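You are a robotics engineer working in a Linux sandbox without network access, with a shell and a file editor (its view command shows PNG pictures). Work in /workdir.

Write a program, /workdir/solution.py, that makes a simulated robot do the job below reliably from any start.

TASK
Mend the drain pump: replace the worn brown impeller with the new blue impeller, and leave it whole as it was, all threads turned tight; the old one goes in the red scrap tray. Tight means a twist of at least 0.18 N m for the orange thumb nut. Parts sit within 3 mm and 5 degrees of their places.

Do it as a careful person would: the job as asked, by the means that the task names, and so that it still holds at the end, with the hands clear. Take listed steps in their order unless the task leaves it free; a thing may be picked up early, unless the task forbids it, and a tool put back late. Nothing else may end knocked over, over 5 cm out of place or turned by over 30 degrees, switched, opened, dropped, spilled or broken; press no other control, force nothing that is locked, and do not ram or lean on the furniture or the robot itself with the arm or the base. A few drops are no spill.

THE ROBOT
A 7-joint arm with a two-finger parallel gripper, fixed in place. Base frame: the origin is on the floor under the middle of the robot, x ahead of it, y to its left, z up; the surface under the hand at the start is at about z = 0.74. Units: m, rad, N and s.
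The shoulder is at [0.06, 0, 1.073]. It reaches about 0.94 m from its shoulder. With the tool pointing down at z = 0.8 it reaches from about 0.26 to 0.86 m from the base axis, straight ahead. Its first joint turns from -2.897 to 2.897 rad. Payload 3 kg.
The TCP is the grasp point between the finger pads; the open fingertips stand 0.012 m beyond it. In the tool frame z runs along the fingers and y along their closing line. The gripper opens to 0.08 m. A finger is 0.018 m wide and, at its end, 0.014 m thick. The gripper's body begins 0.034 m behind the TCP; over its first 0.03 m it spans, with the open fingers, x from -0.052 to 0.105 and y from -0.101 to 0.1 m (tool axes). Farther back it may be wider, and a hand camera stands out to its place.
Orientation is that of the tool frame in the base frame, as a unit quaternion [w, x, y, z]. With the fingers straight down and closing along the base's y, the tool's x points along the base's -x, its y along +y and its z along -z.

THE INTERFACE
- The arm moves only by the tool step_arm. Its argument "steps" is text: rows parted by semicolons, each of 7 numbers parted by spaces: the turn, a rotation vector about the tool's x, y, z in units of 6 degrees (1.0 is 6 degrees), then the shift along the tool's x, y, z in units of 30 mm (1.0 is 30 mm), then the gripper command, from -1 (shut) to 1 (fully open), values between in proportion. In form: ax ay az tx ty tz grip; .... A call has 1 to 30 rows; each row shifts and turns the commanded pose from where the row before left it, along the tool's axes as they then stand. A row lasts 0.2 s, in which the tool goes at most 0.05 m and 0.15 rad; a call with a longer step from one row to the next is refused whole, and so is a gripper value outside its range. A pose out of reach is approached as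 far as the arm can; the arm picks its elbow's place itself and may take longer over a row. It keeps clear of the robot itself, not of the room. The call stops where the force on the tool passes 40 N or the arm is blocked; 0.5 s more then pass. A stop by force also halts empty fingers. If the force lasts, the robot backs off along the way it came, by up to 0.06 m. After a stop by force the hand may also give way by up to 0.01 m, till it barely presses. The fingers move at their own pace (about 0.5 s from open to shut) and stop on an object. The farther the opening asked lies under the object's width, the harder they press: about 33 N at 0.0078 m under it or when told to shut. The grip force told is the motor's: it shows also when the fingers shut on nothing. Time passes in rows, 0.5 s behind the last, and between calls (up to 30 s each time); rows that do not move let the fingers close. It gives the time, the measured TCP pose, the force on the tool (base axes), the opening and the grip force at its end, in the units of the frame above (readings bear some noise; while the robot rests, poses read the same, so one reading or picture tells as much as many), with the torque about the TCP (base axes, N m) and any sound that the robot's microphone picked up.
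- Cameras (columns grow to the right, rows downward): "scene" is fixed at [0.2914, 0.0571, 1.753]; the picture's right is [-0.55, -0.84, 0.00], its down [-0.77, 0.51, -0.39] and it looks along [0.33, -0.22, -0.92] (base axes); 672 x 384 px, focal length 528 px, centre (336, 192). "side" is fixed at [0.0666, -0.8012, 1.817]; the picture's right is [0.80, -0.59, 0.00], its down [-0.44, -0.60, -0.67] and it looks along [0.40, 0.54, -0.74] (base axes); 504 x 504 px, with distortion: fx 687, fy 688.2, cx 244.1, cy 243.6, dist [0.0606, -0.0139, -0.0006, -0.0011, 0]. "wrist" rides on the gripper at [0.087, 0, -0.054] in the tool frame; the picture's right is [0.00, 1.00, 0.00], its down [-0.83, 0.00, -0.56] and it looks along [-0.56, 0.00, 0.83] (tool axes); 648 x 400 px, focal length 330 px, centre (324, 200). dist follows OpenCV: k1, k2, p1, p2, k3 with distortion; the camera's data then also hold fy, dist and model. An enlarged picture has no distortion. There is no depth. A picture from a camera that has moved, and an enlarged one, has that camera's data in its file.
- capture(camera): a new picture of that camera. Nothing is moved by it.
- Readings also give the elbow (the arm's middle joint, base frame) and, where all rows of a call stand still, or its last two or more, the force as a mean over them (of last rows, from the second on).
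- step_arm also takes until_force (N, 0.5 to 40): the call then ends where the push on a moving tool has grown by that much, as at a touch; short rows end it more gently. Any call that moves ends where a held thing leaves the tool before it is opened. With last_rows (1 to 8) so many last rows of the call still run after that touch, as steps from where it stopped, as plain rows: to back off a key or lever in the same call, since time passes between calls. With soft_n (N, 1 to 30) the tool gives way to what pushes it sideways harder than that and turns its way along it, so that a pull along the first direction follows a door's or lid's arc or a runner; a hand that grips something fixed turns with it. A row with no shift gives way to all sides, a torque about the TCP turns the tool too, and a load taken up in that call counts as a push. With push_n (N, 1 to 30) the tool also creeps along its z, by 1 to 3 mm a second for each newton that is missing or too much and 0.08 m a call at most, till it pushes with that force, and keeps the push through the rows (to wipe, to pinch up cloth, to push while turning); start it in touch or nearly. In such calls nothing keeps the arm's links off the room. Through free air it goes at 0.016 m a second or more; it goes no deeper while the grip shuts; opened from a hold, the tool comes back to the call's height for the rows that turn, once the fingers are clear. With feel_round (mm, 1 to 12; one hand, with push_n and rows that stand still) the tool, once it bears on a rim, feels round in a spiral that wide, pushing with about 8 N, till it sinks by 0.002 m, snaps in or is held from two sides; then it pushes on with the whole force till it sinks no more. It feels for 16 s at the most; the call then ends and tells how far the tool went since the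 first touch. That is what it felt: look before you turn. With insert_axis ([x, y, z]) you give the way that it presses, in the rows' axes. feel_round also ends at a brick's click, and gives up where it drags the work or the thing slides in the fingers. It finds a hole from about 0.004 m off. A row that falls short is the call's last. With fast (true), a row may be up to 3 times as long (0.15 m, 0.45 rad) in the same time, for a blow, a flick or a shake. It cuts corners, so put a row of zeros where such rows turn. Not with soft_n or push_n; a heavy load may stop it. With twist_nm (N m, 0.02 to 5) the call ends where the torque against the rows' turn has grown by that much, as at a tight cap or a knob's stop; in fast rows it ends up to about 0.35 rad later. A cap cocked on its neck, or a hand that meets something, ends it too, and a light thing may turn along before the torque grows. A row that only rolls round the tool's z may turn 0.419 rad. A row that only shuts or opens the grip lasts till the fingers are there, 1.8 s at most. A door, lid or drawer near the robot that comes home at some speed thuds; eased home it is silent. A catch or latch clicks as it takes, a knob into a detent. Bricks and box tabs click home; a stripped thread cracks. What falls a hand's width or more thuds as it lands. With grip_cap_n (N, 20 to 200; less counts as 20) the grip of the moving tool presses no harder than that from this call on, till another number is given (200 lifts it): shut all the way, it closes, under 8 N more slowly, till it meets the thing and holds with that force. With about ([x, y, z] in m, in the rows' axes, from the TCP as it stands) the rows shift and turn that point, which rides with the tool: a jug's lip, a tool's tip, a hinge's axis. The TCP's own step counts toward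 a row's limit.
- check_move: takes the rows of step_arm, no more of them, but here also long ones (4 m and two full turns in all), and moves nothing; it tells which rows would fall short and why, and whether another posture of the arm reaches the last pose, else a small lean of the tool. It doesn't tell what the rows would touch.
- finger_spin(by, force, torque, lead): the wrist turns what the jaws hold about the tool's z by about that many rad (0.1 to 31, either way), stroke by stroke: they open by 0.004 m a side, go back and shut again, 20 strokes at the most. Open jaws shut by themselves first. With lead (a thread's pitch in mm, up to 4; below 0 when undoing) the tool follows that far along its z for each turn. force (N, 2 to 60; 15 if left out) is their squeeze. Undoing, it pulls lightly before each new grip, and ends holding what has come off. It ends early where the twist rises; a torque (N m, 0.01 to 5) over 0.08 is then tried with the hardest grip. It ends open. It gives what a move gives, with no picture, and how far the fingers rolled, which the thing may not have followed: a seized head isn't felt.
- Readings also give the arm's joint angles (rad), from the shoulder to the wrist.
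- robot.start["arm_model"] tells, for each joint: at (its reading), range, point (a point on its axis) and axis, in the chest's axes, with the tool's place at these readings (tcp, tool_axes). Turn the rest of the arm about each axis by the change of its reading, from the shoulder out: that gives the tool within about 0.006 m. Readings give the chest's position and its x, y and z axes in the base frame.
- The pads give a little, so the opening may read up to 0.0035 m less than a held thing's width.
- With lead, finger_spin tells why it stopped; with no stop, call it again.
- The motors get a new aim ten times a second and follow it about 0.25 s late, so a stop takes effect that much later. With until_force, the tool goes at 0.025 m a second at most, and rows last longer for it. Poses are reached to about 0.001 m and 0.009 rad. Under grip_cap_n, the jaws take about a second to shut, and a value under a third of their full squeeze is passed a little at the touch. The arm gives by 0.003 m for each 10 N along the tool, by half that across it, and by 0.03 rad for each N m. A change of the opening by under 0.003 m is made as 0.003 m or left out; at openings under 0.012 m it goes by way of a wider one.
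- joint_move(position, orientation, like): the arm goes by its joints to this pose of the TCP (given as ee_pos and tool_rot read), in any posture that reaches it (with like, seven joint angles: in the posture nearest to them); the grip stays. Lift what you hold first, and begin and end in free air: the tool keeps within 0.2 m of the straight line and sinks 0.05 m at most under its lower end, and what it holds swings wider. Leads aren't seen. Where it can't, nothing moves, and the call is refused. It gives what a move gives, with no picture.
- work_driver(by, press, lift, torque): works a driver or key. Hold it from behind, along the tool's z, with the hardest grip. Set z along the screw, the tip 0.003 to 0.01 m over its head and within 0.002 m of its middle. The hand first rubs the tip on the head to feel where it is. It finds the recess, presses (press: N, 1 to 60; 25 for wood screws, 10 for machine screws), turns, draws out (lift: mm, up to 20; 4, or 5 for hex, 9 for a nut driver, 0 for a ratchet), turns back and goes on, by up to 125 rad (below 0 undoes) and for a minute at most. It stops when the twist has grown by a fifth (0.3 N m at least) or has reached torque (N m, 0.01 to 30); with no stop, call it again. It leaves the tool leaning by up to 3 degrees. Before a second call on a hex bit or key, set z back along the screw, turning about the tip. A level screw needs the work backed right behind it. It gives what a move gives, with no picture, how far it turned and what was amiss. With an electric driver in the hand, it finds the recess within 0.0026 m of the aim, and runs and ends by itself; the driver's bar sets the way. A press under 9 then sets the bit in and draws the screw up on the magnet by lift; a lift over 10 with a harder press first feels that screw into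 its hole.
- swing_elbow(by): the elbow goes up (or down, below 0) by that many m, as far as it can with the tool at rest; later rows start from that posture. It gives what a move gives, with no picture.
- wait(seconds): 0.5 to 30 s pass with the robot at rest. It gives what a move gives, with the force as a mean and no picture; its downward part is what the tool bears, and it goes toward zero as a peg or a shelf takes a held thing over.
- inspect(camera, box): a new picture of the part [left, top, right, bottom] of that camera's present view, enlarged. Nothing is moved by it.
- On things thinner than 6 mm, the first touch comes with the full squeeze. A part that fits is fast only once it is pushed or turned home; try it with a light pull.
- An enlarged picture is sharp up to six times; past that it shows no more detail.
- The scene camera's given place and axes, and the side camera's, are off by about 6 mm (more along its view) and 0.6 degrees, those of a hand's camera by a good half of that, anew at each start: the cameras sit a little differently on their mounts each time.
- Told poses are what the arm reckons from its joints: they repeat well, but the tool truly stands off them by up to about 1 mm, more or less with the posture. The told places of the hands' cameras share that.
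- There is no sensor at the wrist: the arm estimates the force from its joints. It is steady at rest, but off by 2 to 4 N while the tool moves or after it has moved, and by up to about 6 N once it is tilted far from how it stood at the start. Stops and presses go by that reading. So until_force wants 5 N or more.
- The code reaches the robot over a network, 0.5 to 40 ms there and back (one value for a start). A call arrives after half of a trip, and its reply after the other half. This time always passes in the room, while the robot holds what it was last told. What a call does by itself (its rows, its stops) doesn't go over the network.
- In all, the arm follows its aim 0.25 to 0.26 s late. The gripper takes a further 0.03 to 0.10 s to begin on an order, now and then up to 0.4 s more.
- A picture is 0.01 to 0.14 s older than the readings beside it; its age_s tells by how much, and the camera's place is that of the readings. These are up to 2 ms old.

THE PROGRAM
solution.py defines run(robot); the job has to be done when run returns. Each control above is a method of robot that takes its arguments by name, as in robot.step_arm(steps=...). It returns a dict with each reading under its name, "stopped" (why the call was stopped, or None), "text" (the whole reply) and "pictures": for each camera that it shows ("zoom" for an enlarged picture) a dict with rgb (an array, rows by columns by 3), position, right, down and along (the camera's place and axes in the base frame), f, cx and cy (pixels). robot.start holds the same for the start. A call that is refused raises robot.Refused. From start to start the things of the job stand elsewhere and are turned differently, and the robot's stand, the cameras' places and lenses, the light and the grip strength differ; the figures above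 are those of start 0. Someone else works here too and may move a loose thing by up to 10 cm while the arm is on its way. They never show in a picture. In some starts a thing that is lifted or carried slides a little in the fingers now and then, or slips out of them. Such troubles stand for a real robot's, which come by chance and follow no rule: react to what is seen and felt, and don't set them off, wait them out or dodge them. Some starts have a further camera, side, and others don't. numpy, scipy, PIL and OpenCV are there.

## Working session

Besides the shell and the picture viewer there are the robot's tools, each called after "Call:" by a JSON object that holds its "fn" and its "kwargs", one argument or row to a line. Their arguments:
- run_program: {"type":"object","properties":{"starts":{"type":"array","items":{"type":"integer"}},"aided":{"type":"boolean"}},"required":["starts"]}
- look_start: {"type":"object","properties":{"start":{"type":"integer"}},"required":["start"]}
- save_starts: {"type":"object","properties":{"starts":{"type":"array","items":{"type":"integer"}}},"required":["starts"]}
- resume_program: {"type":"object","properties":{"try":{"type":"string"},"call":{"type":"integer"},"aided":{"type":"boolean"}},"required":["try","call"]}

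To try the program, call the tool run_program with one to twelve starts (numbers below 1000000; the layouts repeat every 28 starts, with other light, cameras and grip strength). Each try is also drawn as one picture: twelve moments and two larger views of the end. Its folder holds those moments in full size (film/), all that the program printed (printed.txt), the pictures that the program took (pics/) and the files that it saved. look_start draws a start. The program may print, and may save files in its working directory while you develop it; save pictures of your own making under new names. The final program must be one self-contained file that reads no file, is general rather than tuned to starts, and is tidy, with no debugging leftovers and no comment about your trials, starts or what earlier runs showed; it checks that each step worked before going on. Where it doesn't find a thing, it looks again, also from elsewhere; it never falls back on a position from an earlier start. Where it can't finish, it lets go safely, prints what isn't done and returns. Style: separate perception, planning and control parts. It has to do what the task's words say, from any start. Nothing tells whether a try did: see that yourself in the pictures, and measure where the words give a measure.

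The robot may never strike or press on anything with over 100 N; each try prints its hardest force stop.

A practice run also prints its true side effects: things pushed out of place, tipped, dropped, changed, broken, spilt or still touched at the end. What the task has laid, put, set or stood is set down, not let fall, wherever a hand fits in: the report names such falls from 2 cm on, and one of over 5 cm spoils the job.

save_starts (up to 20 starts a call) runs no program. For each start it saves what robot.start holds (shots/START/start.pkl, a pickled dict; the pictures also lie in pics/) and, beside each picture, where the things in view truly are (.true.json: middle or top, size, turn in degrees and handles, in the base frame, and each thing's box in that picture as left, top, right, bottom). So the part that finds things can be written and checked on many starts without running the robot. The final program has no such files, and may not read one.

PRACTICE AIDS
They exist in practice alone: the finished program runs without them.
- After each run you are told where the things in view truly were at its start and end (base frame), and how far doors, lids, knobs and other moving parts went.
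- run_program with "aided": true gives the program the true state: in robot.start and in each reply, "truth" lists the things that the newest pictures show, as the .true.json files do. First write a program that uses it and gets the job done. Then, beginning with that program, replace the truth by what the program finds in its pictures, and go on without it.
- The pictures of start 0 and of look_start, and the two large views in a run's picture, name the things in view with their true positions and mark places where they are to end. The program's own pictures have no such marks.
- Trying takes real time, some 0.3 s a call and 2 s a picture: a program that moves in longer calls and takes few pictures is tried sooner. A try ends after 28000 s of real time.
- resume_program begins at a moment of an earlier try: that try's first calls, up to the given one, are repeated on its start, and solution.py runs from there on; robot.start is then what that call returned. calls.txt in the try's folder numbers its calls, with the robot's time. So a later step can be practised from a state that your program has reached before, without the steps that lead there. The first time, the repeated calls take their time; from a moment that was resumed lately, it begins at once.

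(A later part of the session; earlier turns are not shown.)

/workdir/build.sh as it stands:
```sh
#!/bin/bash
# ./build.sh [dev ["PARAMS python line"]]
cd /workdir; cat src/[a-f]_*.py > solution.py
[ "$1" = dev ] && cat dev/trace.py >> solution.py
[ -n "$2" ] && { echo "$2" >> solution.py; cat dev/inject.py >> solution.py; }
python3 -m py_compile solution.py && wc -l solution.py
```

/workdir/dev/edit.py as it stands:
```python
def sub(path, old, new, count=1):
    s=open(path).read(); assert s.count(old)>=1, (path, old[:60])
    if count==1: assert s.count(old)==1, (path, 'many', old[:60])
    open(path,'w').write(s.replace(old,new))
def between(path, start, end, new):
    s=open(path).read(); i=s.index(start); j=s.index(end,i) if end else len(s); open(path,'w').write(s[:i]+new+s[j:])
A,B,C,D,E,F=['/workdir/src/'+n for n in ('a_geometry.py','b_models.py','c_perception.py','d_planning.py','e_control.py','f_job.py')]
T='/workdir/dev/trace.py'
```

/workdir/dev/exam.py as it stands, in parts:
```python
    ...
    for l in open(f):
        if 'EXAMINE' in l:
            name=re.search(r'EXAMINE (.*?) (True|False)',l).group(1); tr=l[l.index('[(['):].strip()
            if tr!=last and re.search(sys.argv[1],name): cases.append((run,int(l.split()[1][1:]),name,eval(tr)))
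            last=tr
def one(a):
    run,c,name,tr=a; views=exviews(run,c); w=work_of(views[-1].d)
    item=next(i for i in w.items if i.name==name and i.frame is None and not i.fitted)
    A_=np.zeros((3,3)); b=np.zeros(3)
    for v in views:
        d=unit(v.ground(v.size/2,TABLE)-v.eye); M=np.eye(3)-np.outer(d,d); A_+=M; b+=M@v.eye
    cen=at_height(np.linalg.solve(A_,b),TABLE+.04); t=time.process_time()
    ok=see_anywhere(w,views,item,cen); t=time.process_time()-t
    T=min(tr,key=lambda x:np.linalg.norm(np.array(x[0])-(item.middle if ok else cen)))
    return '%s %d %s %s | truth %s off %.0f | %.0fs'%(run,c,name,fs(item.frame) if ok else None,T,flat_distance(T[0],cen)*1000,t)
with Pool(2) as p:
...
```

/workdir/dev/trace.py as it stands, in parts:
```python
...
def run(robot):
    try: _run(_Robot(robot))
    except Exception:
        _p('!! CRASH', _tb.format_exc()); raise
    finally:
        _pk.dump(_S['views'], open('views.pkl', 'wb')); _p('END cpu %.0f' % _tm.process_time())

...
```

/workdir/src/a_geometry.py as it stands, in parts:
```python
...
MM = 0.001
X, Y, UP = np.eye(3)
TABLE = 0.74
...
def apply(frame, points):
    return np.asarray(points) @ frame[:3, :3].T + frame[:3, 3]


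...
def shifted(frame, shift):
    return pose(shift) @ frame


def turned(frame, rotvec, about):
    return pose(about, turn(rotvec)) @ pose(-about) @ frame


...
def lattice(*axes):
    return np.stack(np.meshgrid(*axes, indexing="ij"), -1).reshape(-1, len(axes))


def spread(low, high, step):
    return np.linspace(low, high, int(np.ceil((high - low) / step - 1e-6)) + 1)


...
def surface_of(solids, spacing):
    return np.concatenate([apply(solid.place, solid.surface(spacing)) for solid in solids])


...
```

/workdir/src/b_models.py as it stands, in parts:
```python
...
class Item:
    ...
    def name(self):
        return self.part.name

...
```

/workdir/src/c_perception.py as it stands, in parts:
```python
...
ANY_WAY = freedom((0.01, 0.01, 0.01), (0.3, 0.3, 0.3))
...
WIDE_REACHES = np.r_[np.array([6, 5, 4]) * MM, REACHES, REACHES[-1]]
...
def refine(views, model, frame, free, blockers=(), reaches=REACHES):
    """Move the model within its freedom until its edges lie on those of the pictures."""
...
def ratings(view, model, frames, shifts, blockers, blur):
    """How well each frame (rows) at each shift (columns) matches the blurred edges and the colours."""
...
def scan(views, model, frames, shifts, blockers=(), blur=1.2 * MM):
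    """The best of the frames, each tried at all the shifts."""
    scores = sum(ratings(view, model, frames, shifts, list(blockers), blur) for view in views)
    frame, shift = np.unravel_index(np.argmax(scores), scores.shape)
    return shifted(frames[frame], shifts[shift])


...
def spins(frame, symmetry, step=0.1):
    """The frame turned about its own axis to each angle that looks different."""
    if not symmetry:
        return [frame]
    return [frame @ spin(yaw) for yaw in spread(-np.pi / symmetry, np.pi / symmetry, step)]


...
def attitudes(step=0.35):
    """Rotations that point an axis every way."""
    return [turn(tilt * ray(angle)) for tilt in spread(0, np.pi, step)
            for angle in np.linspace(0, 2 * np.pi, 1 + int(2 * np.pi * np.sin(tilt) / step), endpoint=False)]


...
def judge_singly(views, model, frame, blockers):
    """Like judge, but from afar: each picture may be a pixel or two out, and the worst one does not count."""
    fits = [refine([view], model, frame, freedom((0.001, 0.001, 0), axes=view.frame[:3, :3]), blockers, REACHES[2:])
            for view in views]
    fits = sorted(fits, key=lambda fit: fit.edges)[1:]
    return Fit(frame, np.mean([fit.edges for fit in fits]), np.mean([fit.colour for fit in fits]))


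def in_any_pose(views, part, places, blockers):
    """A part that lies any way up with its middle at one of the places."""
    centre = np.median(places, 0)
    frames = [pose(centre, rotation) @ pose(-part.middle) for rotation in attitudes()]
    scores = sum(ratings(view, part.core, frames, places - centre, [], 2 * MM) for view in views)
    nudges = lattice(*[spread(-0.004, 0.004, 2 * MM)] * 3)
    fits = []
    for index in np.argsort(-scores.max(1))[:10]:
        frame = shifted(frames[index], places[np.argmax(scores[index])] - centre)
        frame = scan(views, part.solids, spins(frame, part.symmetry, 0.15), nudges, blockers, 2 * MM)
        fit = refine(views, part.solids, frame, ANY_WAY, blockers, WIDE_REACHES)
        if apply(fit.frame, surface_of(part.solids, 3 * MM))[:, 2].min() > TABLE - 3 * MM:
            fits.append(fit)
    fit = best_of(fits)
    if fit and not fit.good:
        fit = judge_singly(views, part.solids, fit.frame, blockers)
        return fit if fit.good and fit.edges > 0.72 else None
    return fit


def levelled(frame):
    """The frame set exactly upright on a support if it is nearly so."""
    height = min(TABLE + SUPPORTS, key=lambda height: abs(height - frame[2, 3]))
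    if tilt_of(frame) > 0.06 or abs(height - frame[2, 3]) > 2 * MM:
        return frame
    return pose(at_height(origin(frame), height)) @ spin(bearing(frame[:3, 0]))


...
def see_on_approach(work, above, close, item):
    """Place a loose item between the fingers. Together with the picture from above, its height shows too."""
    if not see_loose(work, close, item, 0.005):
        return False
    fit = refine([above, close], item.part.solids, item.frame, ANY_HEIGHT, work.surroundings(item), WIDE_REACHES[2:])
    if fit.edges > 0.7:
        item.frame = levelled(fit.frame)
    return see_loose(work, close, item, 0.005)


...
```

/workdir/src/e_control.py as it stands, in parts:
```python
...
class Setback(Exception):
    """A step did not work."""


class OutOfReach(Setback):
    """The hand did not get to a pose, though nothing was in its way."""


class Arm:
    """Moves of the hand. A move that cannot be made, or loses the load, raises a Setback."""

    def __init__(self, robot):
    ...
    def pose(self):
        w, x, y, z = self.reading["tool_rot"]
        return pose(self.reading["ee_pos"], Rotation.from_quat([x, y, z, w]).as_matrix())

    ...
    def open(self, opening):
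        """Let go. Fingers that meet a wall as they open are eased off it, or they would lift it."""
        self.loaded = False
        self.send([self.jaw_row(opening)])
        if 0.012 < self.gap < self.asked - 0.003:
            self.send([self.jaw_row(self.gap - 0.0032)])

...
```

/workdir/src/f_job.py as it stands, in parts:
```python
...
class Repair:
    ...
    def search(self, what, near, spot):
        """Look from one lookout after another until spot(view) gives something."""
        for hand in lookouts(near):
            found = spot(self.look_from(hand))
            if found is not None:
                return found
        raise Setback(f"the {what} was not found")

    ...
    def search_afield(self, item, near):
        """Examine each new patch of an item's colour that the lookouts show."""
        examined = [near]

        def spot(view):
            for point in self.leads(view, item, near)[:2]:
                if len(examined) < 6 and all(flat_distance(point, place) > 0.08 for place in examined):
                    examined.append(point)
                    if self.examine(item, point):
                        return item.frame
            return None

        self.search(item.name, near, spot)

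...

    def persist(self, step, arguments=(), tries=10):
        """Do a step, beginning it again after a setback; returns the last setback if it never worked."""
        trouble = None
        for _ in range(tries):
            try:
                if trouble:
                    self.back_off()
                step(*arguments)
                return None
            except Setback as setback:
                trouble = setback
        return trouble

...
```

```bash
cd /workdir && cat > /tmp/e.py <<'E'
exec(open('/workdir/dev/edit.py').read())
between(C,"def in_any_pose(","def levelled(",'''def clearance(part, frame):
    """Height of a part's lowest point above the table."""
    return apply(frame, surface_of(part.solids, 3 * MM))[:, 2].min() - TABLE


def in_any_pose(views, part, places, blockers):
    """A part that lies any way up with its middle at one of the places."""
    def fit_from(frame):
        return refine(views, part.solids, frame, ANY_WAY, blockers, WIDE_REACHES)

    def merit(fit):
        """Heights are rough from afar, so a pose may reach a little into the table."""
        depth = max(-clearance(part, fit.frame), 0)
        return fit.score - 15 * depth - 10 * (depth > 8 * MM)

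    centre = np.median(places, 0)
    frames = [pose(centre, rotation) @ pose(-part.middle) for rotation in attitudes()]
    scores = sum(ratings(view, part.core, frames, places - centre, [], 2 * MM) for view in views)
    nudges = lattice(*[spread(-0.004, 0.004, 2 * MM)] * 3)
    fits = []
    for index in np.argsort(-scores.max(1))[:10]:
        frame = shifted(frames[index], places[np.argmax(scores[index])] - centre)
        fits.append(fit_from(scan(views, part.solids, spins(frame, part.symmetry, 0.15), nudges, blockers, 2 * MM)))
    fit = max(fits, key=merit)
    overturned = turned(fit.frame, np.pi * fit.frame[:3, 0], apply(fit.frame, part.waist * UP))
    fit = max(fit, fit_from(overturned), key=merit)
    if merit(fit) < 0:
        return None
    if fit.good:
        return fit
    fit = judge_singly(views, part.solids, fit.frame, blockers)
    return fit if fit.good and fit.edges > 0.72 else None


''')
sub(C,"""    if fit:
        item.frame = levelled(fit.frame)
    return bool(fit)""","""    if fit:
        gap = clearance(item.part, fit.frame)
        item.frame = levelled(shifted(fit.frame, -gap * UP) if gap < 3 * MM else fit.frame)
    return bool(fit)""")
sub(E,'''    """A step did not work."""
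''','''    """A step did not work."""

    weight = 1      # how many tries it counts for


class NotFound(Setback):
    """A thing was sought from all lookouts in vain."""

    weight = 4
''')
sub(F,'raise Setback(f"the {what} was not found")','raise NotFound(f"the {what} was not found")')
sub(F,"        examined = [near]\n","        examined = []\n")
sub(F,"len(examined) < 6","len(examined) < 5")
sub(F,"""arguments=(), tries=10):""","""arguments=(), tries=12):""")
sub(F,"""        for _ in range(tries):
            try:""","""        while tries > 0:
            try:""")
sub(F,"""                trouble = setback
""","""                trouble, tries = setback, tries - setback.weight
""")
sub('/workdir/dev/exam.py',"        if 'EXAMINE' in l:","        if 'EXAMINE' in l and '[([' in l:")
sub('/workdir/dev/exam.py',"            if tr!=last and","            if tr!=last and not (run[:3]=='031' and last) and")
sub('/workdir/dev/exam.py',"'%s %d %s %s | truth %s off %.0f | %.0fs'%(run,c,name,","'%s %d %s %s | %s off %.0f | %.0fs'%(run,c,name[-5:],")
E
python3 /tmp/e.py; ./build.sh; timeout 560 python3 dev/exam.py . 020 022 024 025 026 030 031 2>&1 | cut -c1-150
```

```text
2036 solution.py
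020_start10 210 b nut [144.0 493.7 749.7 y0 t4.7] | ([0.145, 0.494, 0.757], 55.0, 0) off 85 | 7s
020_start11 209 b nut [467.0 -151.9 847.3 y154 t0.9] | ([0.466, -0.151, 0.856], -155.0, 0) off 66 | 7s
020_start11 277 b nut [390.9 -366.0 756.3 y154 t179.2] | ([0.39, -0.364, 0.748], -75.0, 180) off 16 | 6s
020_start11 391 cover [473.7 -34.6 745.2 y20 t8.1] | ([0.482, -0.035, 0.766], -100.0, 8) off 59 | 23s
020_start11 455  ring [438.3 -202.6 741.7 y-0 t3.7] | ([0.437, -0.202, 0.749], -122.0, 4) off 72 | 8s
020_start11 733 b nut [439.9 -307.9 752.6 y-44 t89.9] | ([0.444, -0.301, 0.752], 136.0, 90) off 6 | 6s
020_start11 777 b nut [448.3 -300.1 744.7 y-8 t47.7] | ([0.452, -0.296, 0.75], 103.0, 47) off 5 | 7s
020_start12 327 cover [100.7 410.9 778.3 y97 t179.7] | ([0.095, 0.399, 0.759], -23.0, 180) off 18 | 27s
020_start15 130 b nut [460.7 -322.1 865.6 y0 t2.3] | ([0.461, -0.321, 0.873], -82.0, 0) off 32 | 7s
020_start15 442 cover [395.6 -132.1 772.4 y-139 t123.8] | ([0.419, -0.134, 0.773], 85.0, 124) off 46 | 23s
020_start17 402 eller [530.2 -226.7 761.0 y-37 t115.7] | ([0.533, -0.211, 0.753], -38.0, 116) off 13 | 12s
020_start20 299 b nut None | ([0.448, -0.28, 0.748], -78.0, 0) off 229 | 1s
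020_start20 357 b nut [459.9 78.0 752.5 y41 t89.4] | ([0.465, 0.073, 0.752], 42.0, 90) off 4 | 7s
020_start20 500  ring [622.5 -76.4 740.0 y-0 t0.0] | ([0.623, -0.076, 0.747], -101.0, 0) off 62 | 9s
020_start22 283 b nut [585.2 -151.6 740.0 y-0 t0.0] | ([0.585, -0.153, 0.748], -122.0, 0) off 68 | 7s
020_start22 393 eller [547.6 -345.2 761.5 y-78 t115.3] | ([0.534, -0.354, 0.753], -31.0, 116) off 119 | 13s
020_start4 226 b nut None | ([0.331, 0.057, 0.75], 83.0, 47) off 175 | 0s
020_start5 356  ring [652.5 -341.7 812.0 y-0 t1.9] | ([0.652, -0.341, 0.819], -60.0, 0) off 111 | 10s
020_start5 449 eller [654.7 -286.3 748.0 y-17 t0.0] | ([0.654, -0.286, 0.766], -107.0, 0) off 21 | 12s
020_start7 212 b nut [194.6 518.1 740.0 y-0 t0.0] | ([0.194, 0.518, 0.748], -64.0, 0) off 32 | 6s
020_start7 387  ring [12.8 518.6 740.0 y-0 t0.0] | ([0.012, 0.518, 0.747], 141.0, 0) off 40 | 9s
020_start7 478 eller [54.3 606.6 740.0 y-41 t0.0] | ([0.054, 0.606, 0.757], 139.0, 0) off 100 | 14s
020_start7 566 cover [288.2 379.1 740.0 y-20 t0.0] | ([0.293, 0.391, 0.759], -20.0, 0) off 73 | 24s
020_start8 408 eller [127.8 733.0 744.5 y-18 t11.9] | ([0.126, 0.736, 0.761], 71.0, 12) off 106 | 13s
020_start8 513 cover [260.6 617.4 746.7 y-40 t6.4] | ([0.249, 0.618, 0.766], 80.0, 6) off 89 | 27s
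024_start12 27 cover [101.1 410.8 778.2 y-143 t179.8] | ([0.095, 0.399, 0.759], -23.0, 180) off 18 | 28s
024_start12 114 cover [292.0 657.5 740.0 y-19 t0.0] | ([0.3, 0.648, 0.759], -139.0, 0) off 56 | 24s
025_start17 27 eller [530.3 -226.8 761.2 y10 t115.7] | ([0.533, -0.211, 0.753], -38.0, 116) off 13 | 12s
025_start17 71 eller [354.8 -149.8 760.5 y-29 t114.9] | ([0.357, -0.134, 0.753], -29.0, 115) off 11 | 14s
025_start17 140 eller [362.1 -151.7 740.0 y-17 t0.0] | ([0.362, -0.151, 0.757], 73.0, 0) off 8 | 14s
026_start36 439  ring [89.2 705.1 740.0 y0 t0.0] | ([0.089, 0.704, 0.747], 34.0, 0) off 69 | 10s
026_start48 473 cover [345.3 -215.8 740.0 y12 t0.0] | ([0.358, -0.22, 0.759], -108.0, 0) off 13 | 21s
026_start54 434  ring [393.3 -134.1 740.0 y0 t0.0] | ([0.393, -0.135, 0.747], -92.0, 0) off 74 | 9s
026_start55 445  ring [89.3 663.1 761.3 y-1 t166.1] | ([0.092, 0.665, 0.754], -78.0, 166) off 9 | 8s
026_start55 600  ring [227.3 482.6 755.8 y103 t178.7] | ([0.228, 0.483, 0.747], -165.0, 180) off 59 | 9s
026_start55 634  ring [226.8 485.2 755.7 y-0 t178.9] | ([0.228, 0.486, 0.747], -164.0, 180) off 11 | 10s
026_start55 680  ring [113.1 389.6 755.6 y-0 t179.1] | ([0.114, 0.39, 0.747], -115.0, 180) off 31 | 10s
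030_start55 26  ring [227.5 482.3 755.5 y51 t179.4] | ([0.228, 0.483, 0.747], -165.0, 180) off 1 | 10s
030_start55 72  ring [-27.5 591.4 740.0 y-0 t0.0] | ([-0.027, 0.592, 0.747], -28.0, 0) off 43 | 10s
031_start44 63  ring [335.4 459.6 756.0 y0 t178.3] | ([0.335, 0.46, 0.747], -104.0, 180) off 56 | 9s
```

```bash
cd /workdir && wc -l src/*.py && cat build.sh && cat src/f_job.py
```

```text
  252 src/a_geometry.py
  179 src/b_models.py
  563 src/c_perception.py
  288 src/d_planning.py
  271 src/e_control.py
  483 src/f_job.py
 2036 total
#!/bin/bash
# ./build.sh [dev ["PARAMS python line"]]
cd /workdir; cat src/[a-f]_*.py > solution.py
[ "$1" = dev ] && cat dev/trace.py >> solution.py
[ -n "$2" ] && { echo "$2" >> solution.py; cat dev/inject.py >> solution.py; }
python3 -m py_compile solution.py && wc -l solution.py
# =============================================================================
# The job
# =============================================================================

TIGHT = 0.27                # twist to be read; the task asks for 0.18, and the reading is rough
RUNNING_SQUEEZE = 0.021     # opening asked for on a nut that turns freely
HOME = 2 * MM               # a part that is seen no higher than this above its seat is down
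LEAD = THREAD_PITCH * STROKE / (2 * np.pi)      # how far a nut goes in one stroke


class Repair:
    """The steps of the job. Each checks its result, and can be begun again after a Setback."""

    def __init__(self, robot):
        self.robot, self.work, self.bench = robot, Work(), None
        self.arm = Arm(robot)
        self.eyes = Eyes(robot, self.arm)

    # ---- looking -------------------------------------------------------------

    def look_from(self, hand, *box):
        """A picture from a pose, or from as near to it as the arm gets."""
        with suppress(OutOfReach):
            self.arm.travel(hand)
        return self.eyes.look(*box)

    def search(self, what, near, spot):
        """Look from one lookout after another until spot(view) gives something."""
        for hand in lookouts(near):
            found = spot(self.look_from(hand))
            if found is not None:
                return found
        raise NotFound(f"the {what} was not found")

    def find_pump(self, near):
        work = self.work
        nuts = [nut for nut in work.nuts if nut.fitted]
        work.pump = self.search("pump", near, lambda view: spot_pump(view, work.pump_model(), nuts))

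    def check_pump(self, view):
        if not see_pump(self.work, view):
            self.find_pump(origin(self.work.pump))
            raise Setback("the pump was not where it had been")

    def look_at(self, item):
        return self.eyes.look(item.middle, item.part.radius + 0.03)

    def leads(self, view, item, near):
        """Places within reach at which a picture may show an item, the nearest first."""
        return sorted(filter(in_front, candidates(self.work, view, item)), key=lambda point: flat_distance(point, near))

    def spot_upright(self, view, item):
        """An upright item anywhere in a picture: patches of its colour are enlarged and tried one by one."""
        for point in self.leads(view, item, origin(self.work.pump))[:6]:
            if see_standing(self.work, self.eyes.look(point, item.part.radius + 0.03), item, point):
                return

    def examine(self, item, near):
        """Look at a place from four sides; returns whether the item lies there, in whatever pose."""
        centre = at_height(near, TABLE + 0.04)
        views = [self.look_from(hand, centre, SEARCH_SPAN + 0.02) for hand in views_round(centre)]
        return see_anywhere(self.work, views, item, centre)

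    def search_afield(self, item, near):
        """Examine each new patch of an item's colour that the lookouts show."""
        examined = []

        def spot(view):
            for point in self.leads(view, item, near)[:2]:
                if len(examined) < 5 and all(flat_distance(point, place) > 0.08 for place in examined):
                    examined.append(point)
                    if self.examine(item, point):
                        return item.frame
            return None

        self.search(item.name, near, spot)

    def look_at_seat(self, item, yaw):
        """Whether an item is on its seat, seen from above it."""
        self.arm.hover(hand_pose(origin(self.work.seat(item)), yaw))
        view = self.eyes.look(origin(self.work.pump) + 0.09 * UP, 0.09)
        self.check_pump(view)
        return see_seated(self.work, view, item)

    def check_seated(self, item, yaw):
        if not self.look_at_seat(item, yaw):
            self.work.lose(item, origin(self.work.seat(item)))
            raise Setback(f"the {item.name} is not on its seat")

    def locate(self, item):
        """Find an item if it is missing: where it was lost, back on its seat, or farther afield."""
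        work = self.work
        if item.fitted or item.frame is not None:
            return
        near, seat = item.near, origin(work.seat(item))
        found = self.examine(item, near)
        at_seat = np.linalg.norm(origin(item.frame) - seat) < 0.01 if found else flat_distance(near, seat) < 0.04
        if not (at_seat and self.look_at_seat(item, yaw_between_studs(work.pump)) or found):
            self.search_afield(item, near)

    def find_tray(self):
        work, tray = self.work, None
        near = origin(work.pump if work.tray is None else work.tray)
        if work.tray is not None:
            tray = scrap_tray(self.look_from(facing(near, height=CRUISE + 0.06)))
        work.tray = self.search("scrap tray", near, scrap_tray) if tray is None else tray

    def calibrate_camera(self):
        work = self.work
        self.eyes.correction, self.eyes.wood = np.eye(4), wood_colour(self.eyes.look(), origin(work.pump))
        views = [self.look_from(hand, origin(work.pump) + 0.1 * UP, 0.08) for hand in calibration_poses(work.pump)]
        correction, pump = calibrate(views, work.pump_model(), work.pump)
        if not all(judge([view], work.pump_model(), pump, []).edges > 0.7 for view in views):
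            raise Setback("the views of the pump do not agree")
        self.eyes.correction, work.pump = correction, pump

    def map_table(self):
        work = self.work
        self.bench = Bench(origin(work.pump))
        middle = origin(work.pump) - 0.08 * ray(heading(origin(work.pump)))
        for turn_by in (2.9, 1.5, 0, -1.5):
            view = self.look_from(within_reach(hand_pose(at_height(middle, LOOKOUT), heading(middle) + turn_by)))
            self.bench.add(view)
            if work.tray is None:
                work.tray = scrap_tray(view)
            if work.spare.frame is None:
                self.spot_upright(view, work.spare)

    def survey(self):
        scene = View(self.arm.call(self.robot.capture, camera="scene")["pictures"]["scene"])
        hint = spot_pump(scene, self.work.pump_model(), self.work.nuts)
        self.find_pump(scene.ground(scene.centre, TABLE) if hint is None else origin(hint))
        self.calibrate_camera()
        self.map_table()
        if self.work.spare.frame is None:
            self.search_afield(self.work.spare, origin(self.work.pump))

    # ---- taking hold ---------------------------------------------------------

    def straddle(self, hand, opening, start=TABLE):
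        """Bring the open fingers to a pose: gently from a height on, and the last of the way along their length."""
        self.arm.open(opening)
        short = shifted(hand, -(0.028 + 0.03 * lean_angle(hand)) * hand[:3, 2])
        self.arm.move(raised_to(short, max(start, short[2, 3])), step=0.03)
        if self.arm.lower(short, 8) > 6 * MM or self.arm.lower(hand, 8) > 2 * MM:
            raise Setback("the fingers met something on their way down")

    def reach_fitted(self, item, yaw):
        """Put the open fingers round an item on the pump."""
        work, part = self.work, item.part
        self.check_seated(item, yaw)
        self.straddle(hand_pose(origin(item.frame) + part.grip * UP, yaw), part.opening)
        if not see_between_fingers(work, self.eyes.look(), item):
            raise Setback(f"the {item.name} is not between the fingers")
        self.arm.settle(hand_pose(origin(item.frame) + part.grip * UP, yaw))

    def plan_grip(self, item):
        """The hand's pose on a loose item, and the opening to get there with."""
        for width, depth, holds in holds_on(item.part):
            ways = grips_of(item, width, depth, holds)
            for opening in (width + 0.016, width + 0.008):
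                hand = self.bench.clearest(ways, opening, self.work.surroundings(item), item.solids())
                if hand is not None:
                    return hand, opening
        self.work.lose(item, item.middle)
        raise Setback(f"there is no way to take the {item.name}")

    def reach_loose(self, item):
        """Put the open fingers round an item that is not on its seat."""
        work, arm = self.work, self.arm
        arm.hover(hand_pose(item.middle, yaw_of(self.plan_grip(item)[0])))
        at_pump = flat_distance(item.middle, origin(work.pump)) < 0.16
        if at_pump:
            see_pump(work, self.eyes.look())
        above = self.look_at(item)
        if not see_loose(work, above, item, 0.015):
            work.lose(item, item.middle)
            raise Setback(f"the {item.name} is not where it was")
        hand, opening = self.plan_grip(item)
        hold = inverse(item.frame) @ hand
        if gap_between(raised_to(hand, arm.height), arm.pose) > 0.003:
            arm.hover(hand)
        self.straddle(hand, opening, TABLE + PUMP_TOP if at_pump else TABLE)
        if not see_on_approach(work, above, self.eyes.look(), item) or gap_between(item.frame @ hold, hand) > 0.008:
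            work.lose(item, item.middle)
            raise Setback(f"the {item.name} is not between the fingers")
        arm.settle(item.frame @ hold)

    def lift(self, item):
        """Close the fingers on an item and lift it; returns False if it withstands a light pull."""
        work, arm = self.work, self.arm
        arm.grasp(item.part)
        start, fitted = arm.pose, item.fitted
        work.held, item.fitted, item.grip = item, False, inverse(start) @ item.frame
        if arm.move(shifted(start, 0.008 * UP), step=0.002, until_force=7):
            arm.move(start)
            arm.open(arm.opening_round(item.part))
            work.held, item.fitted = None, fitted
            return False
        arm.move(shifted(start, 0.028 * UP), step=0.025)
        return True

    def pick_up(self, item):
        if item.fitted:
            self.reach_fitted(item, yaw_between_studs(self.work.pump))
        else:
            self.reach_loose(item)
        if not self.lift(item):
            raise Setback(f"the {item.name} does not come off")

    def hold(self, item):
        """Have an item in the fingers, above the pump's height."""
        if self.work.held is not item:
            self.locate(item)
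            if item.fitted and item.part is NUT:
                self.unscrew(item)
            else:
                self.pick_up(item)
        self.arm.rise()

    def hold_straight(self, item):
        """Have an item in the fingers as it is needed for fitting; if it lay otherwise, it is stood up first."""
        for _ in range(6):
            self.hold(item)
            if see_load(self.work, self.eyes.look()) and sits_well(item):
                return
            self.park(item)
        raise Setback(f"the {item.name} cannot be stood upright")

    # ---- putting down --------------------------------------------------------

    def release(self):
        item, self.work.held = self.work.held, None
        self.arm.open(self.arm.opening_round(item.part))
        self.arm.move(shifted(self.arm.pose, 0.03 * UP), step=0.015)

    def plan_setting(self, places):
        """The first of the places that the held item can be put on, and the hand's pose there."""
        item = self.work.held
        opening = self.arm.opening_round(item.part)
        for place in places:
            hand = self.bench.clearest(settings_of(item, place), opening, self.work.surroundings(item))
            if hand is not None:
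                return place, hand
            self.bench.strike_out(place, 0.01)
        raise Setback(f"there is no room to set the {item.name} down")

    def set_down(self, places, ground):
        """Put the held item, as upright as can be, on a place that shows the colour of the ground."""
        work, arm, item = self.work, self.arm, self.work.held
        see_load(work, self.eyes.look())
        place, hand = self.plan_setting(places)
        goal = origin(hand @ item.grip)
        arm.hover(hand)
        view = self.eyes.look()
        seen = see_load(work, view)
        if not see_bare(work, view, place, ground):
            self.bench.strike_out(place, item.part.radius)
            raise Setback(f"the place for the {item.name} is taken")
        hand = shifted(hand, goal - origin(hand @ item.grip))
        arm.move(shifted(hand, (0.018 if seen else 0.05) * UP), step=0.03)
        if arm.lower(hand, 5, slack=0.003) > 0.012 and seen:
            self.bench.strike_out(place, item.part.radius)
            raise Setback(f"the {item.name} met something on its way down")
        lying = arm.pose @ item.grip
        if item.part is RING and tilt_of(lying) > 1.2:
            arm.trundle(-0.02 * ray(bearing(lying[:3, 2])))
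        item.frame = pose(at_height(origin(lying), place[2])) @ spin(bearing(lying[:3, 0]))
        self.release()
        arm.rise(arm.height + 0.05)
        if tilt_of(lying) > 0.5 or not see_loose(work, self.look_at(item), item, 0.012):
            work.lose(item, place)
            self.locate(item)

    def park(self, item):
        self.hold(item)
        place = self.bench.parking(item.part, self.work.pump, self.work.loose())
        if place is None:
            raise Setback(f"there is no free place for the {item.name}")
        self.set_down([place], "wood")

    def scrap(self, item):
        self.hold(item)
        self.find_tray()
        self.set_down(places_in_tray(self.work.tray), "red")
        if not self.work.in_tray(item):
            raise Setback(f"the {item.name} is not in the scrap tray")

    def check_scrap(self, item):
        if self.work.held is None and item.frame is not None:
            self.find_tray()
            if not see_loose(self.work, self.look_at(item), item, 0.015):
                self.work.lose(item, origin(self.work.tray))
        self.locate(item)
        if self.work.held or not self.work.in_tray(item):
            self.scrap(item)

    # ---- fitting -------------------------------------------------------------

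    def aim(self, item, yaw, height):
        """Look at the load and the pump; returns the pose that has the load at a height over its seat."""
        view = self.eyes.look()
        if not see_load(self.work, view) or not sits_well(item):
            raise Setback(f"the {item.name} has slid in the fingers")
        self.check_pump(view)
        return hand_over_seat(self.work.seat(item), item, yaw, height)

    def insert(self, item):
        """Put an item on its seat; a nut as far as it goes without turning."""
        work, arm, part = self.work, self.arm, item.part
        self.hold_straight(item)
        yaw = yaw_facing_in(work.pump, origin(work.seat(item))) if part is NUT else yaw_between_studs(work.pump)
        arm.hover(hand_over_seat(work.seat(item), item, yaw, part.entry))
        arm.move(self.aim(item, yaw, part.entry + 0.012), step=0.015)
        arm.settle(self.aim(item, yaw, part.entry + 0.0025))
        rest = THREAD_LENGTH if part is NUT else 0.0
        down = hand_over_seat(work.seat(item), item, yaw, part.seat + rest)
        margin = min((part.entry - part.seat - rest) / 2 + 0.2 * MM, 3 * MM)
        if arm.lower(down, 5, slack=0.002) > margin:
            arm.feel_for_hole()
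        if arm.height > down[2, 3] + margin:
            arm.move(shifted(arm.pose, 0.025 * UP), step=0.005)
            self.park(item)
            raise Setback(f"the {item.name} did not go down on its seat")
        item.fitted, item.height = True, rest
        self.release()

    def fit(self, item):
        self.locate(item)
        if not item.fitted or item.height > HOME:
            self.insert(item)
        self.check_seated(item, yaw_between_studs(self.work.pump))
        if item.height > HOME:
            raise Setback(f"the {item.name} stands too high")

    # ---- nuts ----------------------------------------------------------------

    def reach_nut(self, nut):
        """Put the open fingers round a nut on its stud; returns the yaw at the middle of a stroke."""
        yaw = yaw_for_turning(self.work.pump, origin(self.work.seat(nut)))
        self.reach_fitted(nut, yaw)
        return yaw

    def stroke(self, yaw, way, lead=LEAD / 2, squeeze=RUNNING_SQUEEZE, **options):
        """Take a new grip and turn a nut so many strokes down, or up if below 0.

        The hand overshoots so short an advance, and is therefore told only half of the nut's.
        """
        self.arm.regrip(yaw + way * STROKE / 2, squeeze)
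        self.arm.send(self.arm.roll_rows(way * STROKE, way * lead), **options)

    def follow_nut(self, nut, yaw):
        """See between the fingers how high a nut has got, and bring the hand level with it."""
        work, arm = self.work, self.arm
        arm.send(arm.roll_back(yaw))
        work.pump = shifted(work.pump, at_height(origin(arm.pose) - origin(work.seat(nut)), 0))
        if not see_seated(work, self.eyes.look(), nut):
            raise Setback("the nut is not between the fingers")
        arm.settle(hand_pose(origin(nut.frame) + NUT.grip * UP, yaw))

    def unscrew(self, nut):
        """Turn a nut up its thread until a light pull takes it off."""
        yaw = self.reach_nut(nut)
        for _ in range(5):
            if nut.height > THREAD_LENGTH - HOME and self.lift(nut):
                return
            for count in range(2 + max(0, round((THREAD_LENGTH - nut.height) / LEAD))):
                self.stroke(yaw, -1, squeeze=NUT.squeeze if count < 2 else RUNNING_SQUEEZE)
            self.follow_nut(nut, yaw)
        raise Setback("the nut does not come off its thread")

    def screw_on(self, nut):
        """Put a nut on its stud and run it down to the cover, without clamping that yet."""
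        self.locate(nut)
        if not nut.fitted or nut.height > THREAD_LENGTH + HOME:
            self.insert(nut)
        yaw = self.reach_nut(nut)
        for _ in range(5):
            if nut.height < HOME:
                return self.arm.rise()
            way_to_go = THREAD_LENGTH if nut.height > THREAD_LENGTH - HOME else nut.height - 0.5 * MM
            for _ in range(round(way_to_go / LEAD)):
                self.stroke(yaw, 1)
            self.follow_nut(nut, yaw)
        raise Setback("the nut does not run down its thread")

    def holds_twist(self, yaw):
        """Measure the twist on a nut in small steps, against the readings of the same roll in the air."""
        arm = self.arm
        arm.send(arm.roll_back(yaw + STROKE / 2))
        idle = np.mean([arm.twist_after(STROKE / 12) for _ in range(8)])
        arm.regrip(yaw + STROKE / 2, NUT.squeeze)
        twists = []
        while len(twists) < 24:
            twists.append(arm.twist_after(STROKE / 32) - idle)
            if len(twists) >= 3 and np.mean(twists[-3:]) > TIGHT:
                return True
        return False

    def nip_up(self, nut):
        """Turn a nut on a little; returns whether it is tight after that."""
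        self.locate(nut)
        if not nut.fitted or nut.height > HOME:
            self.screw_on(nut)
        yaw = self.reach_nut(nut)
        self.stroke(yaw, 0.5, lead=0.0, squeeze=NUT.squeeze, twist_nm=0.32)
        tight = self.holds_twist(yaw)
        self.arm.send(self.arm.roll_back(yaw))
        self.check_seated(nut, yaw)
        return tight and nut.height < HOME

    def tighten(self):
        """Go round the nuts until all are tight twice over, for tightening one may ease the others."""
        tight_in_a_row = 0
        for nut in self.work.nuts * 10:
            tight_in_a_row = tight_in_a_row + 1 if self.nip_up(nut) else 0
            if tight_in_a_row == 2 * len(self.work.nuts):
                return
        raise Setback("the nuts do not get tight")

    # ---- the whole -----------------------------------------------------------

    def steps(self):
        work = self.work
        yield "bring the arm to the table", self.arm.come_to_front, ()
        yield "find the pump", self.survey, ()
        for number, nut in enumerate(work.nuts, 1):
            yield f"take off nut {number}", self.park, (nut,)
        yield "take off the cover", self.park, (work.cover,)
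        yield "take out the seal ring", self.park, (work.ring,)
        yield "put the worn impeller in the scrap tray", self.scrap, (work.worn,)
        yield "fit the new impeller", self.fit, (work.spare,)
        yield "fit the seal ring", self.fit, (work.ring,)
        yield "fit the cover", self.fit, (work.cover,)
        for number, nut in enumerate(work.nuts, 1):
            yield f"screw on nut {number}", self.screw_on, (nut,)
        yield "tighten the nuts", self.tighten, ()
        yield "see that the worn impeller still lies in the scrap tray", self.check_scrap, (work.worn,)

    def back_off(self):
        """Note a load that is gone, let go of all but a load, and lift the hand."""
        work, arm = self.work, self.arm
        if self.bench:
            self.bench.shun_last_choice()
        if work.held and not arm.holding:
            work.lose(work.held, origin(arm.pose))
        if not work.held:
            arm.open(max(arm.asked, arm.gap + 0.008 * arm.holding, 0.015))
        arm.rise()

    def persist(self, step, arguments=(), tries=12):
        """Do a step, beginning it again after a setback; returns the last setback if it never worked."""
        trouble = None
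        while tries > 0:
            try:
                if trouble:
                    self.back_off()
                step(*arguments)
                return None
            except Setback as setback:
                trouble, tries = setback, tries - setback.weight
        return trouble

    def withdraw(self):
        """Set down what is still held and lift the hand clear."""
        self.persist(self.back_off, tries=2)
        if self.work.held:
            self.persist(self.park, (self.work.held,), tries=3)
        self.persist(self.back_off, tries=2)
        self.persist(self.arm.rise, (CRUISE + 0.05,), tries=2)


def run(robot):
    repair = Repair(robot)
    steps = list(repair.steps())
    for index, (_, step, arguments) in enumerate(steps):
        trouble = repair.persist(step, arguments)
        if trouble:
            repair.withdraw()
            print(f"Stopped: {trouble}. Not done: " + "; ".join(name for name, _, _ in steps[index:]) + ".")
            return
    repair.withdraw()
    print("The impeller is replaced, the nuts are tight and the worn impeller is in the scrap tray.")
```

```bash
cd /workdir && cat src/e_control.py
```

```text
# =============================================================================
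# Control
# =============================================================================

FULL_OPENING = 0.08
STROKE = 2.1        # how far the wrist rolls with one grip on a nut
ROLL_STEP = 0.41
NUT_GRIP = 35       # at this force the pads slip on a nut before its thread can come to harm


class Setback(Exception):
    """A step did not work."""

    weight = 1      # how many tries it counts for


class NotFound(Setback):
    """A thing was sought from all lookouts in vain."""

    weight = 4


class OutOfReach(Setback):
    """The hand did not get to a pose, though nothing was in its way."""


class Arm:
    """Moves of the hand. A move that cannot be made, or loses the load, raises a Setback."""

    def __init__(self, robot):
        self.robot, self.reading = robot, robot.start
        self.asked, self.loaded = FULL_OPENING, False
        model = robot.start["arm_model"]
        self.middle_roll = float(np.mean(model["range"][6]))
        self.detour = list(way_round_mast()) if behind_mast(*np.array(model["point"])[3:5]) else []

    # ---- readings ------------------------------------------------------------

    def call(self, control, if_refused=Setback, **arguments):
        try:
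            reply = control(**arguments)
        except self.robot.Refused as refusal:
            raise if_refused(f"the robot refused a call: {refusal}") from refusal
        self.reading = {**self.reading, **reply}
        return reply

    @property
    def pose(self):
        w, x, y, z = self.reading["tool_rot"]
        return pose(self.reading["ee_pos"], Rotation.from_quat([x, y, z, w]).as_matrix())

    @property
    def height(self):
        return self.reading["ee_pos"][2]

    @property
    def gap(self):
        return self.reading["finger_gap"]

    @property
    def holding(self):
        return self.gap > 0.004 and self.reading["grip_force"] > 1

    def confirm_hold(self):
        """Whether the fingers hold something. On a soft part their force may fail for a moment."""
        if not self.holding:
            self.call(self.robot.wait, seconds=0.5)
        return self.holding

    # ---- rows ----------------------------------------------------------------

    def row(self, rotvec=(0, 0, 0), shift=(0, 0, 0)):
        return np.r_[np.divide(rotvec, np.radians(6)), np.divide(shift, 0.03), 2 * self.asked / FULL_OPENING - 1]

    def jaw_row(self, opening):
        self.asked = min(opening, FULL_OPENING)
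        return self.row()

    def roll_rows(self, angle, advance=0.0, step=ROLL_STEP):
        """A roll, clockwise from above, and an advance along the fingers."""
        count = max(1, int(np.ceil(abs(angle) / step)))
        return [self.row(angle / count * UP, advance / count * UP)] * count

    def path_rows(self, start, target, step):
        """A straight way between two poses, rolling the way round that keeps the last joint in its range."""
        yaw, lean, shift = yaw_of(start), lean_of(start), origin(target) - origin(start)
        roll = self.reading["joint angles"][6] - self.middle_roll
        roll += wrap(heading(origin(target)) - heading(origin(start)))
        swing = roll + wrap(yaw_of(target) - yaw - roll)
        tip = lean_of(target) - lean
        count = max(1, int(np.ceil(max(np.linalg.norm(shift) / step, (abs(swing) + np.linalg.norm(tip)) / 0.14))))
        way = [hand_pose(origin(start) + share * shift, yaw + share * swing, lean + share * tip)
               for share in np.linspace(0, 1, count + 1)]
        steps = [inverse(before) @ after for before, after in zip(way, way[1:])]
        return [self.row(rotvec_of(step[:3, :3]), origin(step)) for step in steps]

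    def step(self, rows, **options):
        """Run the rows of one call; returns why it was stopped, if it was."""
        steps = "; ".join(" ".join(f"{value:.4f}" for value in row) for row in rows)
        reason = self.call(self.robot.step_arm, steps=steps, **options)["stopped"]
        if self.loaded and not self.confirm_hold():
            raise Setback("the load slipped out of the fingers")
        return reason

    def send(self, rows, **options):
        """Run rows; returns whether the force or twist that the options name ended them."""
        for first in range(0, len(rows), 30):
            reason = self.step(rows[first:first + 30], **options)
            if reason:
                met = "as much as was asked" in reason or "torque grew" in reason
                if not met and "left the tool" not in reason:
                    raise Setback("the hand was blocked")
                return met
        return False

    # ---- moves ---------------------------------------------------------------

    def move(self, target, step=0.04, **options):
        """Go straight to a pose; returns whether a touch ended the move."""
        for _ in range(5):
            if self.send(self.path_rows(self.pose, target, step), **options):
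                return True
            if gap_between(self.pose, target) < 0.005:
                return False
        raise OutOfReach("the hand does not get to its place")

    def settle(self, target):
        """Get exactly to a pose. The joints stick on tiny steps, so each correction comes with a short lift."""
        if gap_between(self.pose, target) > 0.003:
            self.move(target, step=0.015)
        for _ in range(4):
            error = origin(target) - origin(self.pose)
            if np.hypot(*error[:2]) < 0.3 * MM and gap_between(self.pose, target) < 0.7 * MM:
                return
            above = shifted(target, 2 * MM * UP)
            self.send(self.path_rows(self.pose, above, 0.01) + [self.row()] + self.path_rows(above, target, 0.01))

    def rise(self, height=CRUISE):
        if self.height < height - 0.003:
            self.move(within_reach(raised_to(self.pose, height)), step=0.03)

    def lift_elbow(self):
        """Rolls of the wrist make the elbow drift sideways; bring it back over the arm's line."""
        aside = np.cross(ray(heading(origin(self.pose))), np.subtract(self.reading["elbow"], SHOULDER))[2]
        if abs(aside) > 0.08:
            self.call(self.robot.swing_elbow, by=0.3)

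    def come_to_front(self):
        """An arm that starts hooked round the mast has to go the long way to the table."""
        while self.detour:
            self.move(self.detour[0])
            self.detour.pop(0)

    def unfold(self, hand):
        """Go by the joints to a pose high over another, in the arm's usual posture."""
        with suppress(OutOfReach):
            self.rise(LOOKOUT)
        hand = within_reach(raised_to(hand, LOOKOUT))
        x, y, z, w = Rotation.from_matrix(hand[:3, :3]).as_quat()
        like = upright_posture(hand) + [self.middle_roll - wrist_turn(hand)]
        self.call(self.robot.joint_move, OutOfReach, position=list(origin(hand)), orientation=[w, x, y, z], like=like)

    def travel(self, target):
        """Go up, across and down to a pose at or above the cruising height."""
        try:
            self.rise(target[2, 3])
            self.lift_elbow()
            if self.height > target[2, 3] + 0.01:
                self.move(within_reach(raised_to(target, self.height)))
            self.move(target)
        except OutOfReach:
            self.unfold(target)
            self.move(target)
        self.move(target)

    def hover(self, hand):
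        """Go to the cruising height over a pose, and higher if the hand leans before or after."""
        lean = max(lean_angle(hand), lean_angle(self.pose))
        self.travel(within_reach(raised_to(hand, CRUISE + np.clip(0.15 * (lean - 0.05), 0, 0.06))))

    def lower(self, hand, force, slack=0.0):
        """Go gently down to a pose, or past it by the slack; returns how far above it the hand stopped.

        The force reading is rough, so an early touch counts only if it comes twice at the same height.
        """
        goal = shifted(hand, -slack * UP)
        for _ in range(6):
            if not self.move(goal, step=0.004 if force > 6 else 0.0015, until_force=force):
                break
            first = self.height
            if first < hand[2, 3] + 1.5 * MM:
                break
            self.move(shifted(self.pose, 0.003 * UP))
            if not self.move(goal, step=0.0015, until_force=force) or self.height > first - MM:
                break
        return self.height - hand[2, 3]

    def feel_for_hole(self):
        """Press lightly on a rim and feel round until the load sinks."""
        self.step([self.row()] * 2, push_n=8, feel_round=3)

    def trundle(self, way):
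        """Roll a ring that stands on its edge between the pads, by pressing it on the table and going on."""
        pressed = shifted(self.pose, -2.5 * MM * UP)
        self.send(self.path_rows(self.pose, pressed, MM) + self.path_rows(pressed, shifted(pressed, way), 2 * MM))

    # ---- fingers -------------------------------------------------------------

    def open(self, opening):
        """Let go. Fingers that meet a wall as they open are eased off it, or they would lift it."""
        self.loaded = False
        self.send([self.jaw_row(opening)])
        if 0.012 < self.gap < self.asked - 0.003:
            self.send([self.jaw_row(self.gap - 0.0032)])

    def opening_round(self, part):
        """The opening that frees a held part."""
        return max(part.opening, self.gap + 0.007)

    def grasp(self, part):
        opening = self.asked
        self.send([self.jaw_row(part.squeeze)], grip_cap_n=200)
        if not self.confirm_hold() or not part.width - part.give - 0.004 < self.gap < opening - 0.004:
            self.open(max(opening, self.opening_round(part)))
            raise Setback(f"the fingers did not close on the {part.name}")
        self.loaded = True

    def roll_back(self, yaw):
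        """Rows that let go of a nut and roll the open fingers round it to a yaw."""
        return [self.jaw_row(NUT.opening)] + self.roll_rows(wrap(yaw_of(self.pose) - yaw))

    def regrip(self, yaw, squeeze):
        """Take a new grip on a nut at another yaw."""
        self.send(self.roll_back(yaw) + [self.row(), self.jaw_row(squeeze)], grip_cap_n=NUT_GRIP)
        if abs(self.gap - NUT.width) > 0.004:
            raise Setback("the fingers did not close on the nut")

    def twist_after(self, angle):
        """Roll a little, and read the torque against the roll once the hand is at rest."""
        self.send(self.roll_rows(angle))
        return self.reading["moment"][2]


class Eyes:
    """The hand camera. Its place is reckoned from the hand's, so that both are in exactly the same frame."""

    def __init__(self, robot, arm):
        self.robot, self.arm = robot, arm
        self.whole = View(robot.start["pictures"]["wrist"])
        self.mount = inverse(arm.pose) @ self.whole.told
        self.correction, self.wood = np.eye(4), USUAL_WOOD

    def box_round(self, point, radius):
        self.whole.frame = self.arm.pose @ self.mount @ self.correction
        pixel, half = self.whole.project(point), radius * self.whole.scale(point)
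        low, high = np.maximum(pixel - half, 0), np.minimum(pixel + half, self.whole.size)
        return [int(value) for value in (*low, *high)] if np.all(high - low > 30) else None

    def look(self, point=None, radius=None):
        """A new picture: the whole view, or an enlarged one round a point."""
        box = None if point is None else self.box_round(point, radius)
        if box:
            picture = self.arm.call(self.robot.inspect, camera="wrist", box=box)["pictures"]["zoom"]
        else:
            picture = self.arm.call(self.robot.capture, camera="wrist")["pictures"]["wrist"]
        hand = self.arm.pose
        view = View({**picture, "position": origin(hand @ self.mount)}, self.correction, self.wood)
        view.add_hand(hand, self.arm.gap)
        return view
```

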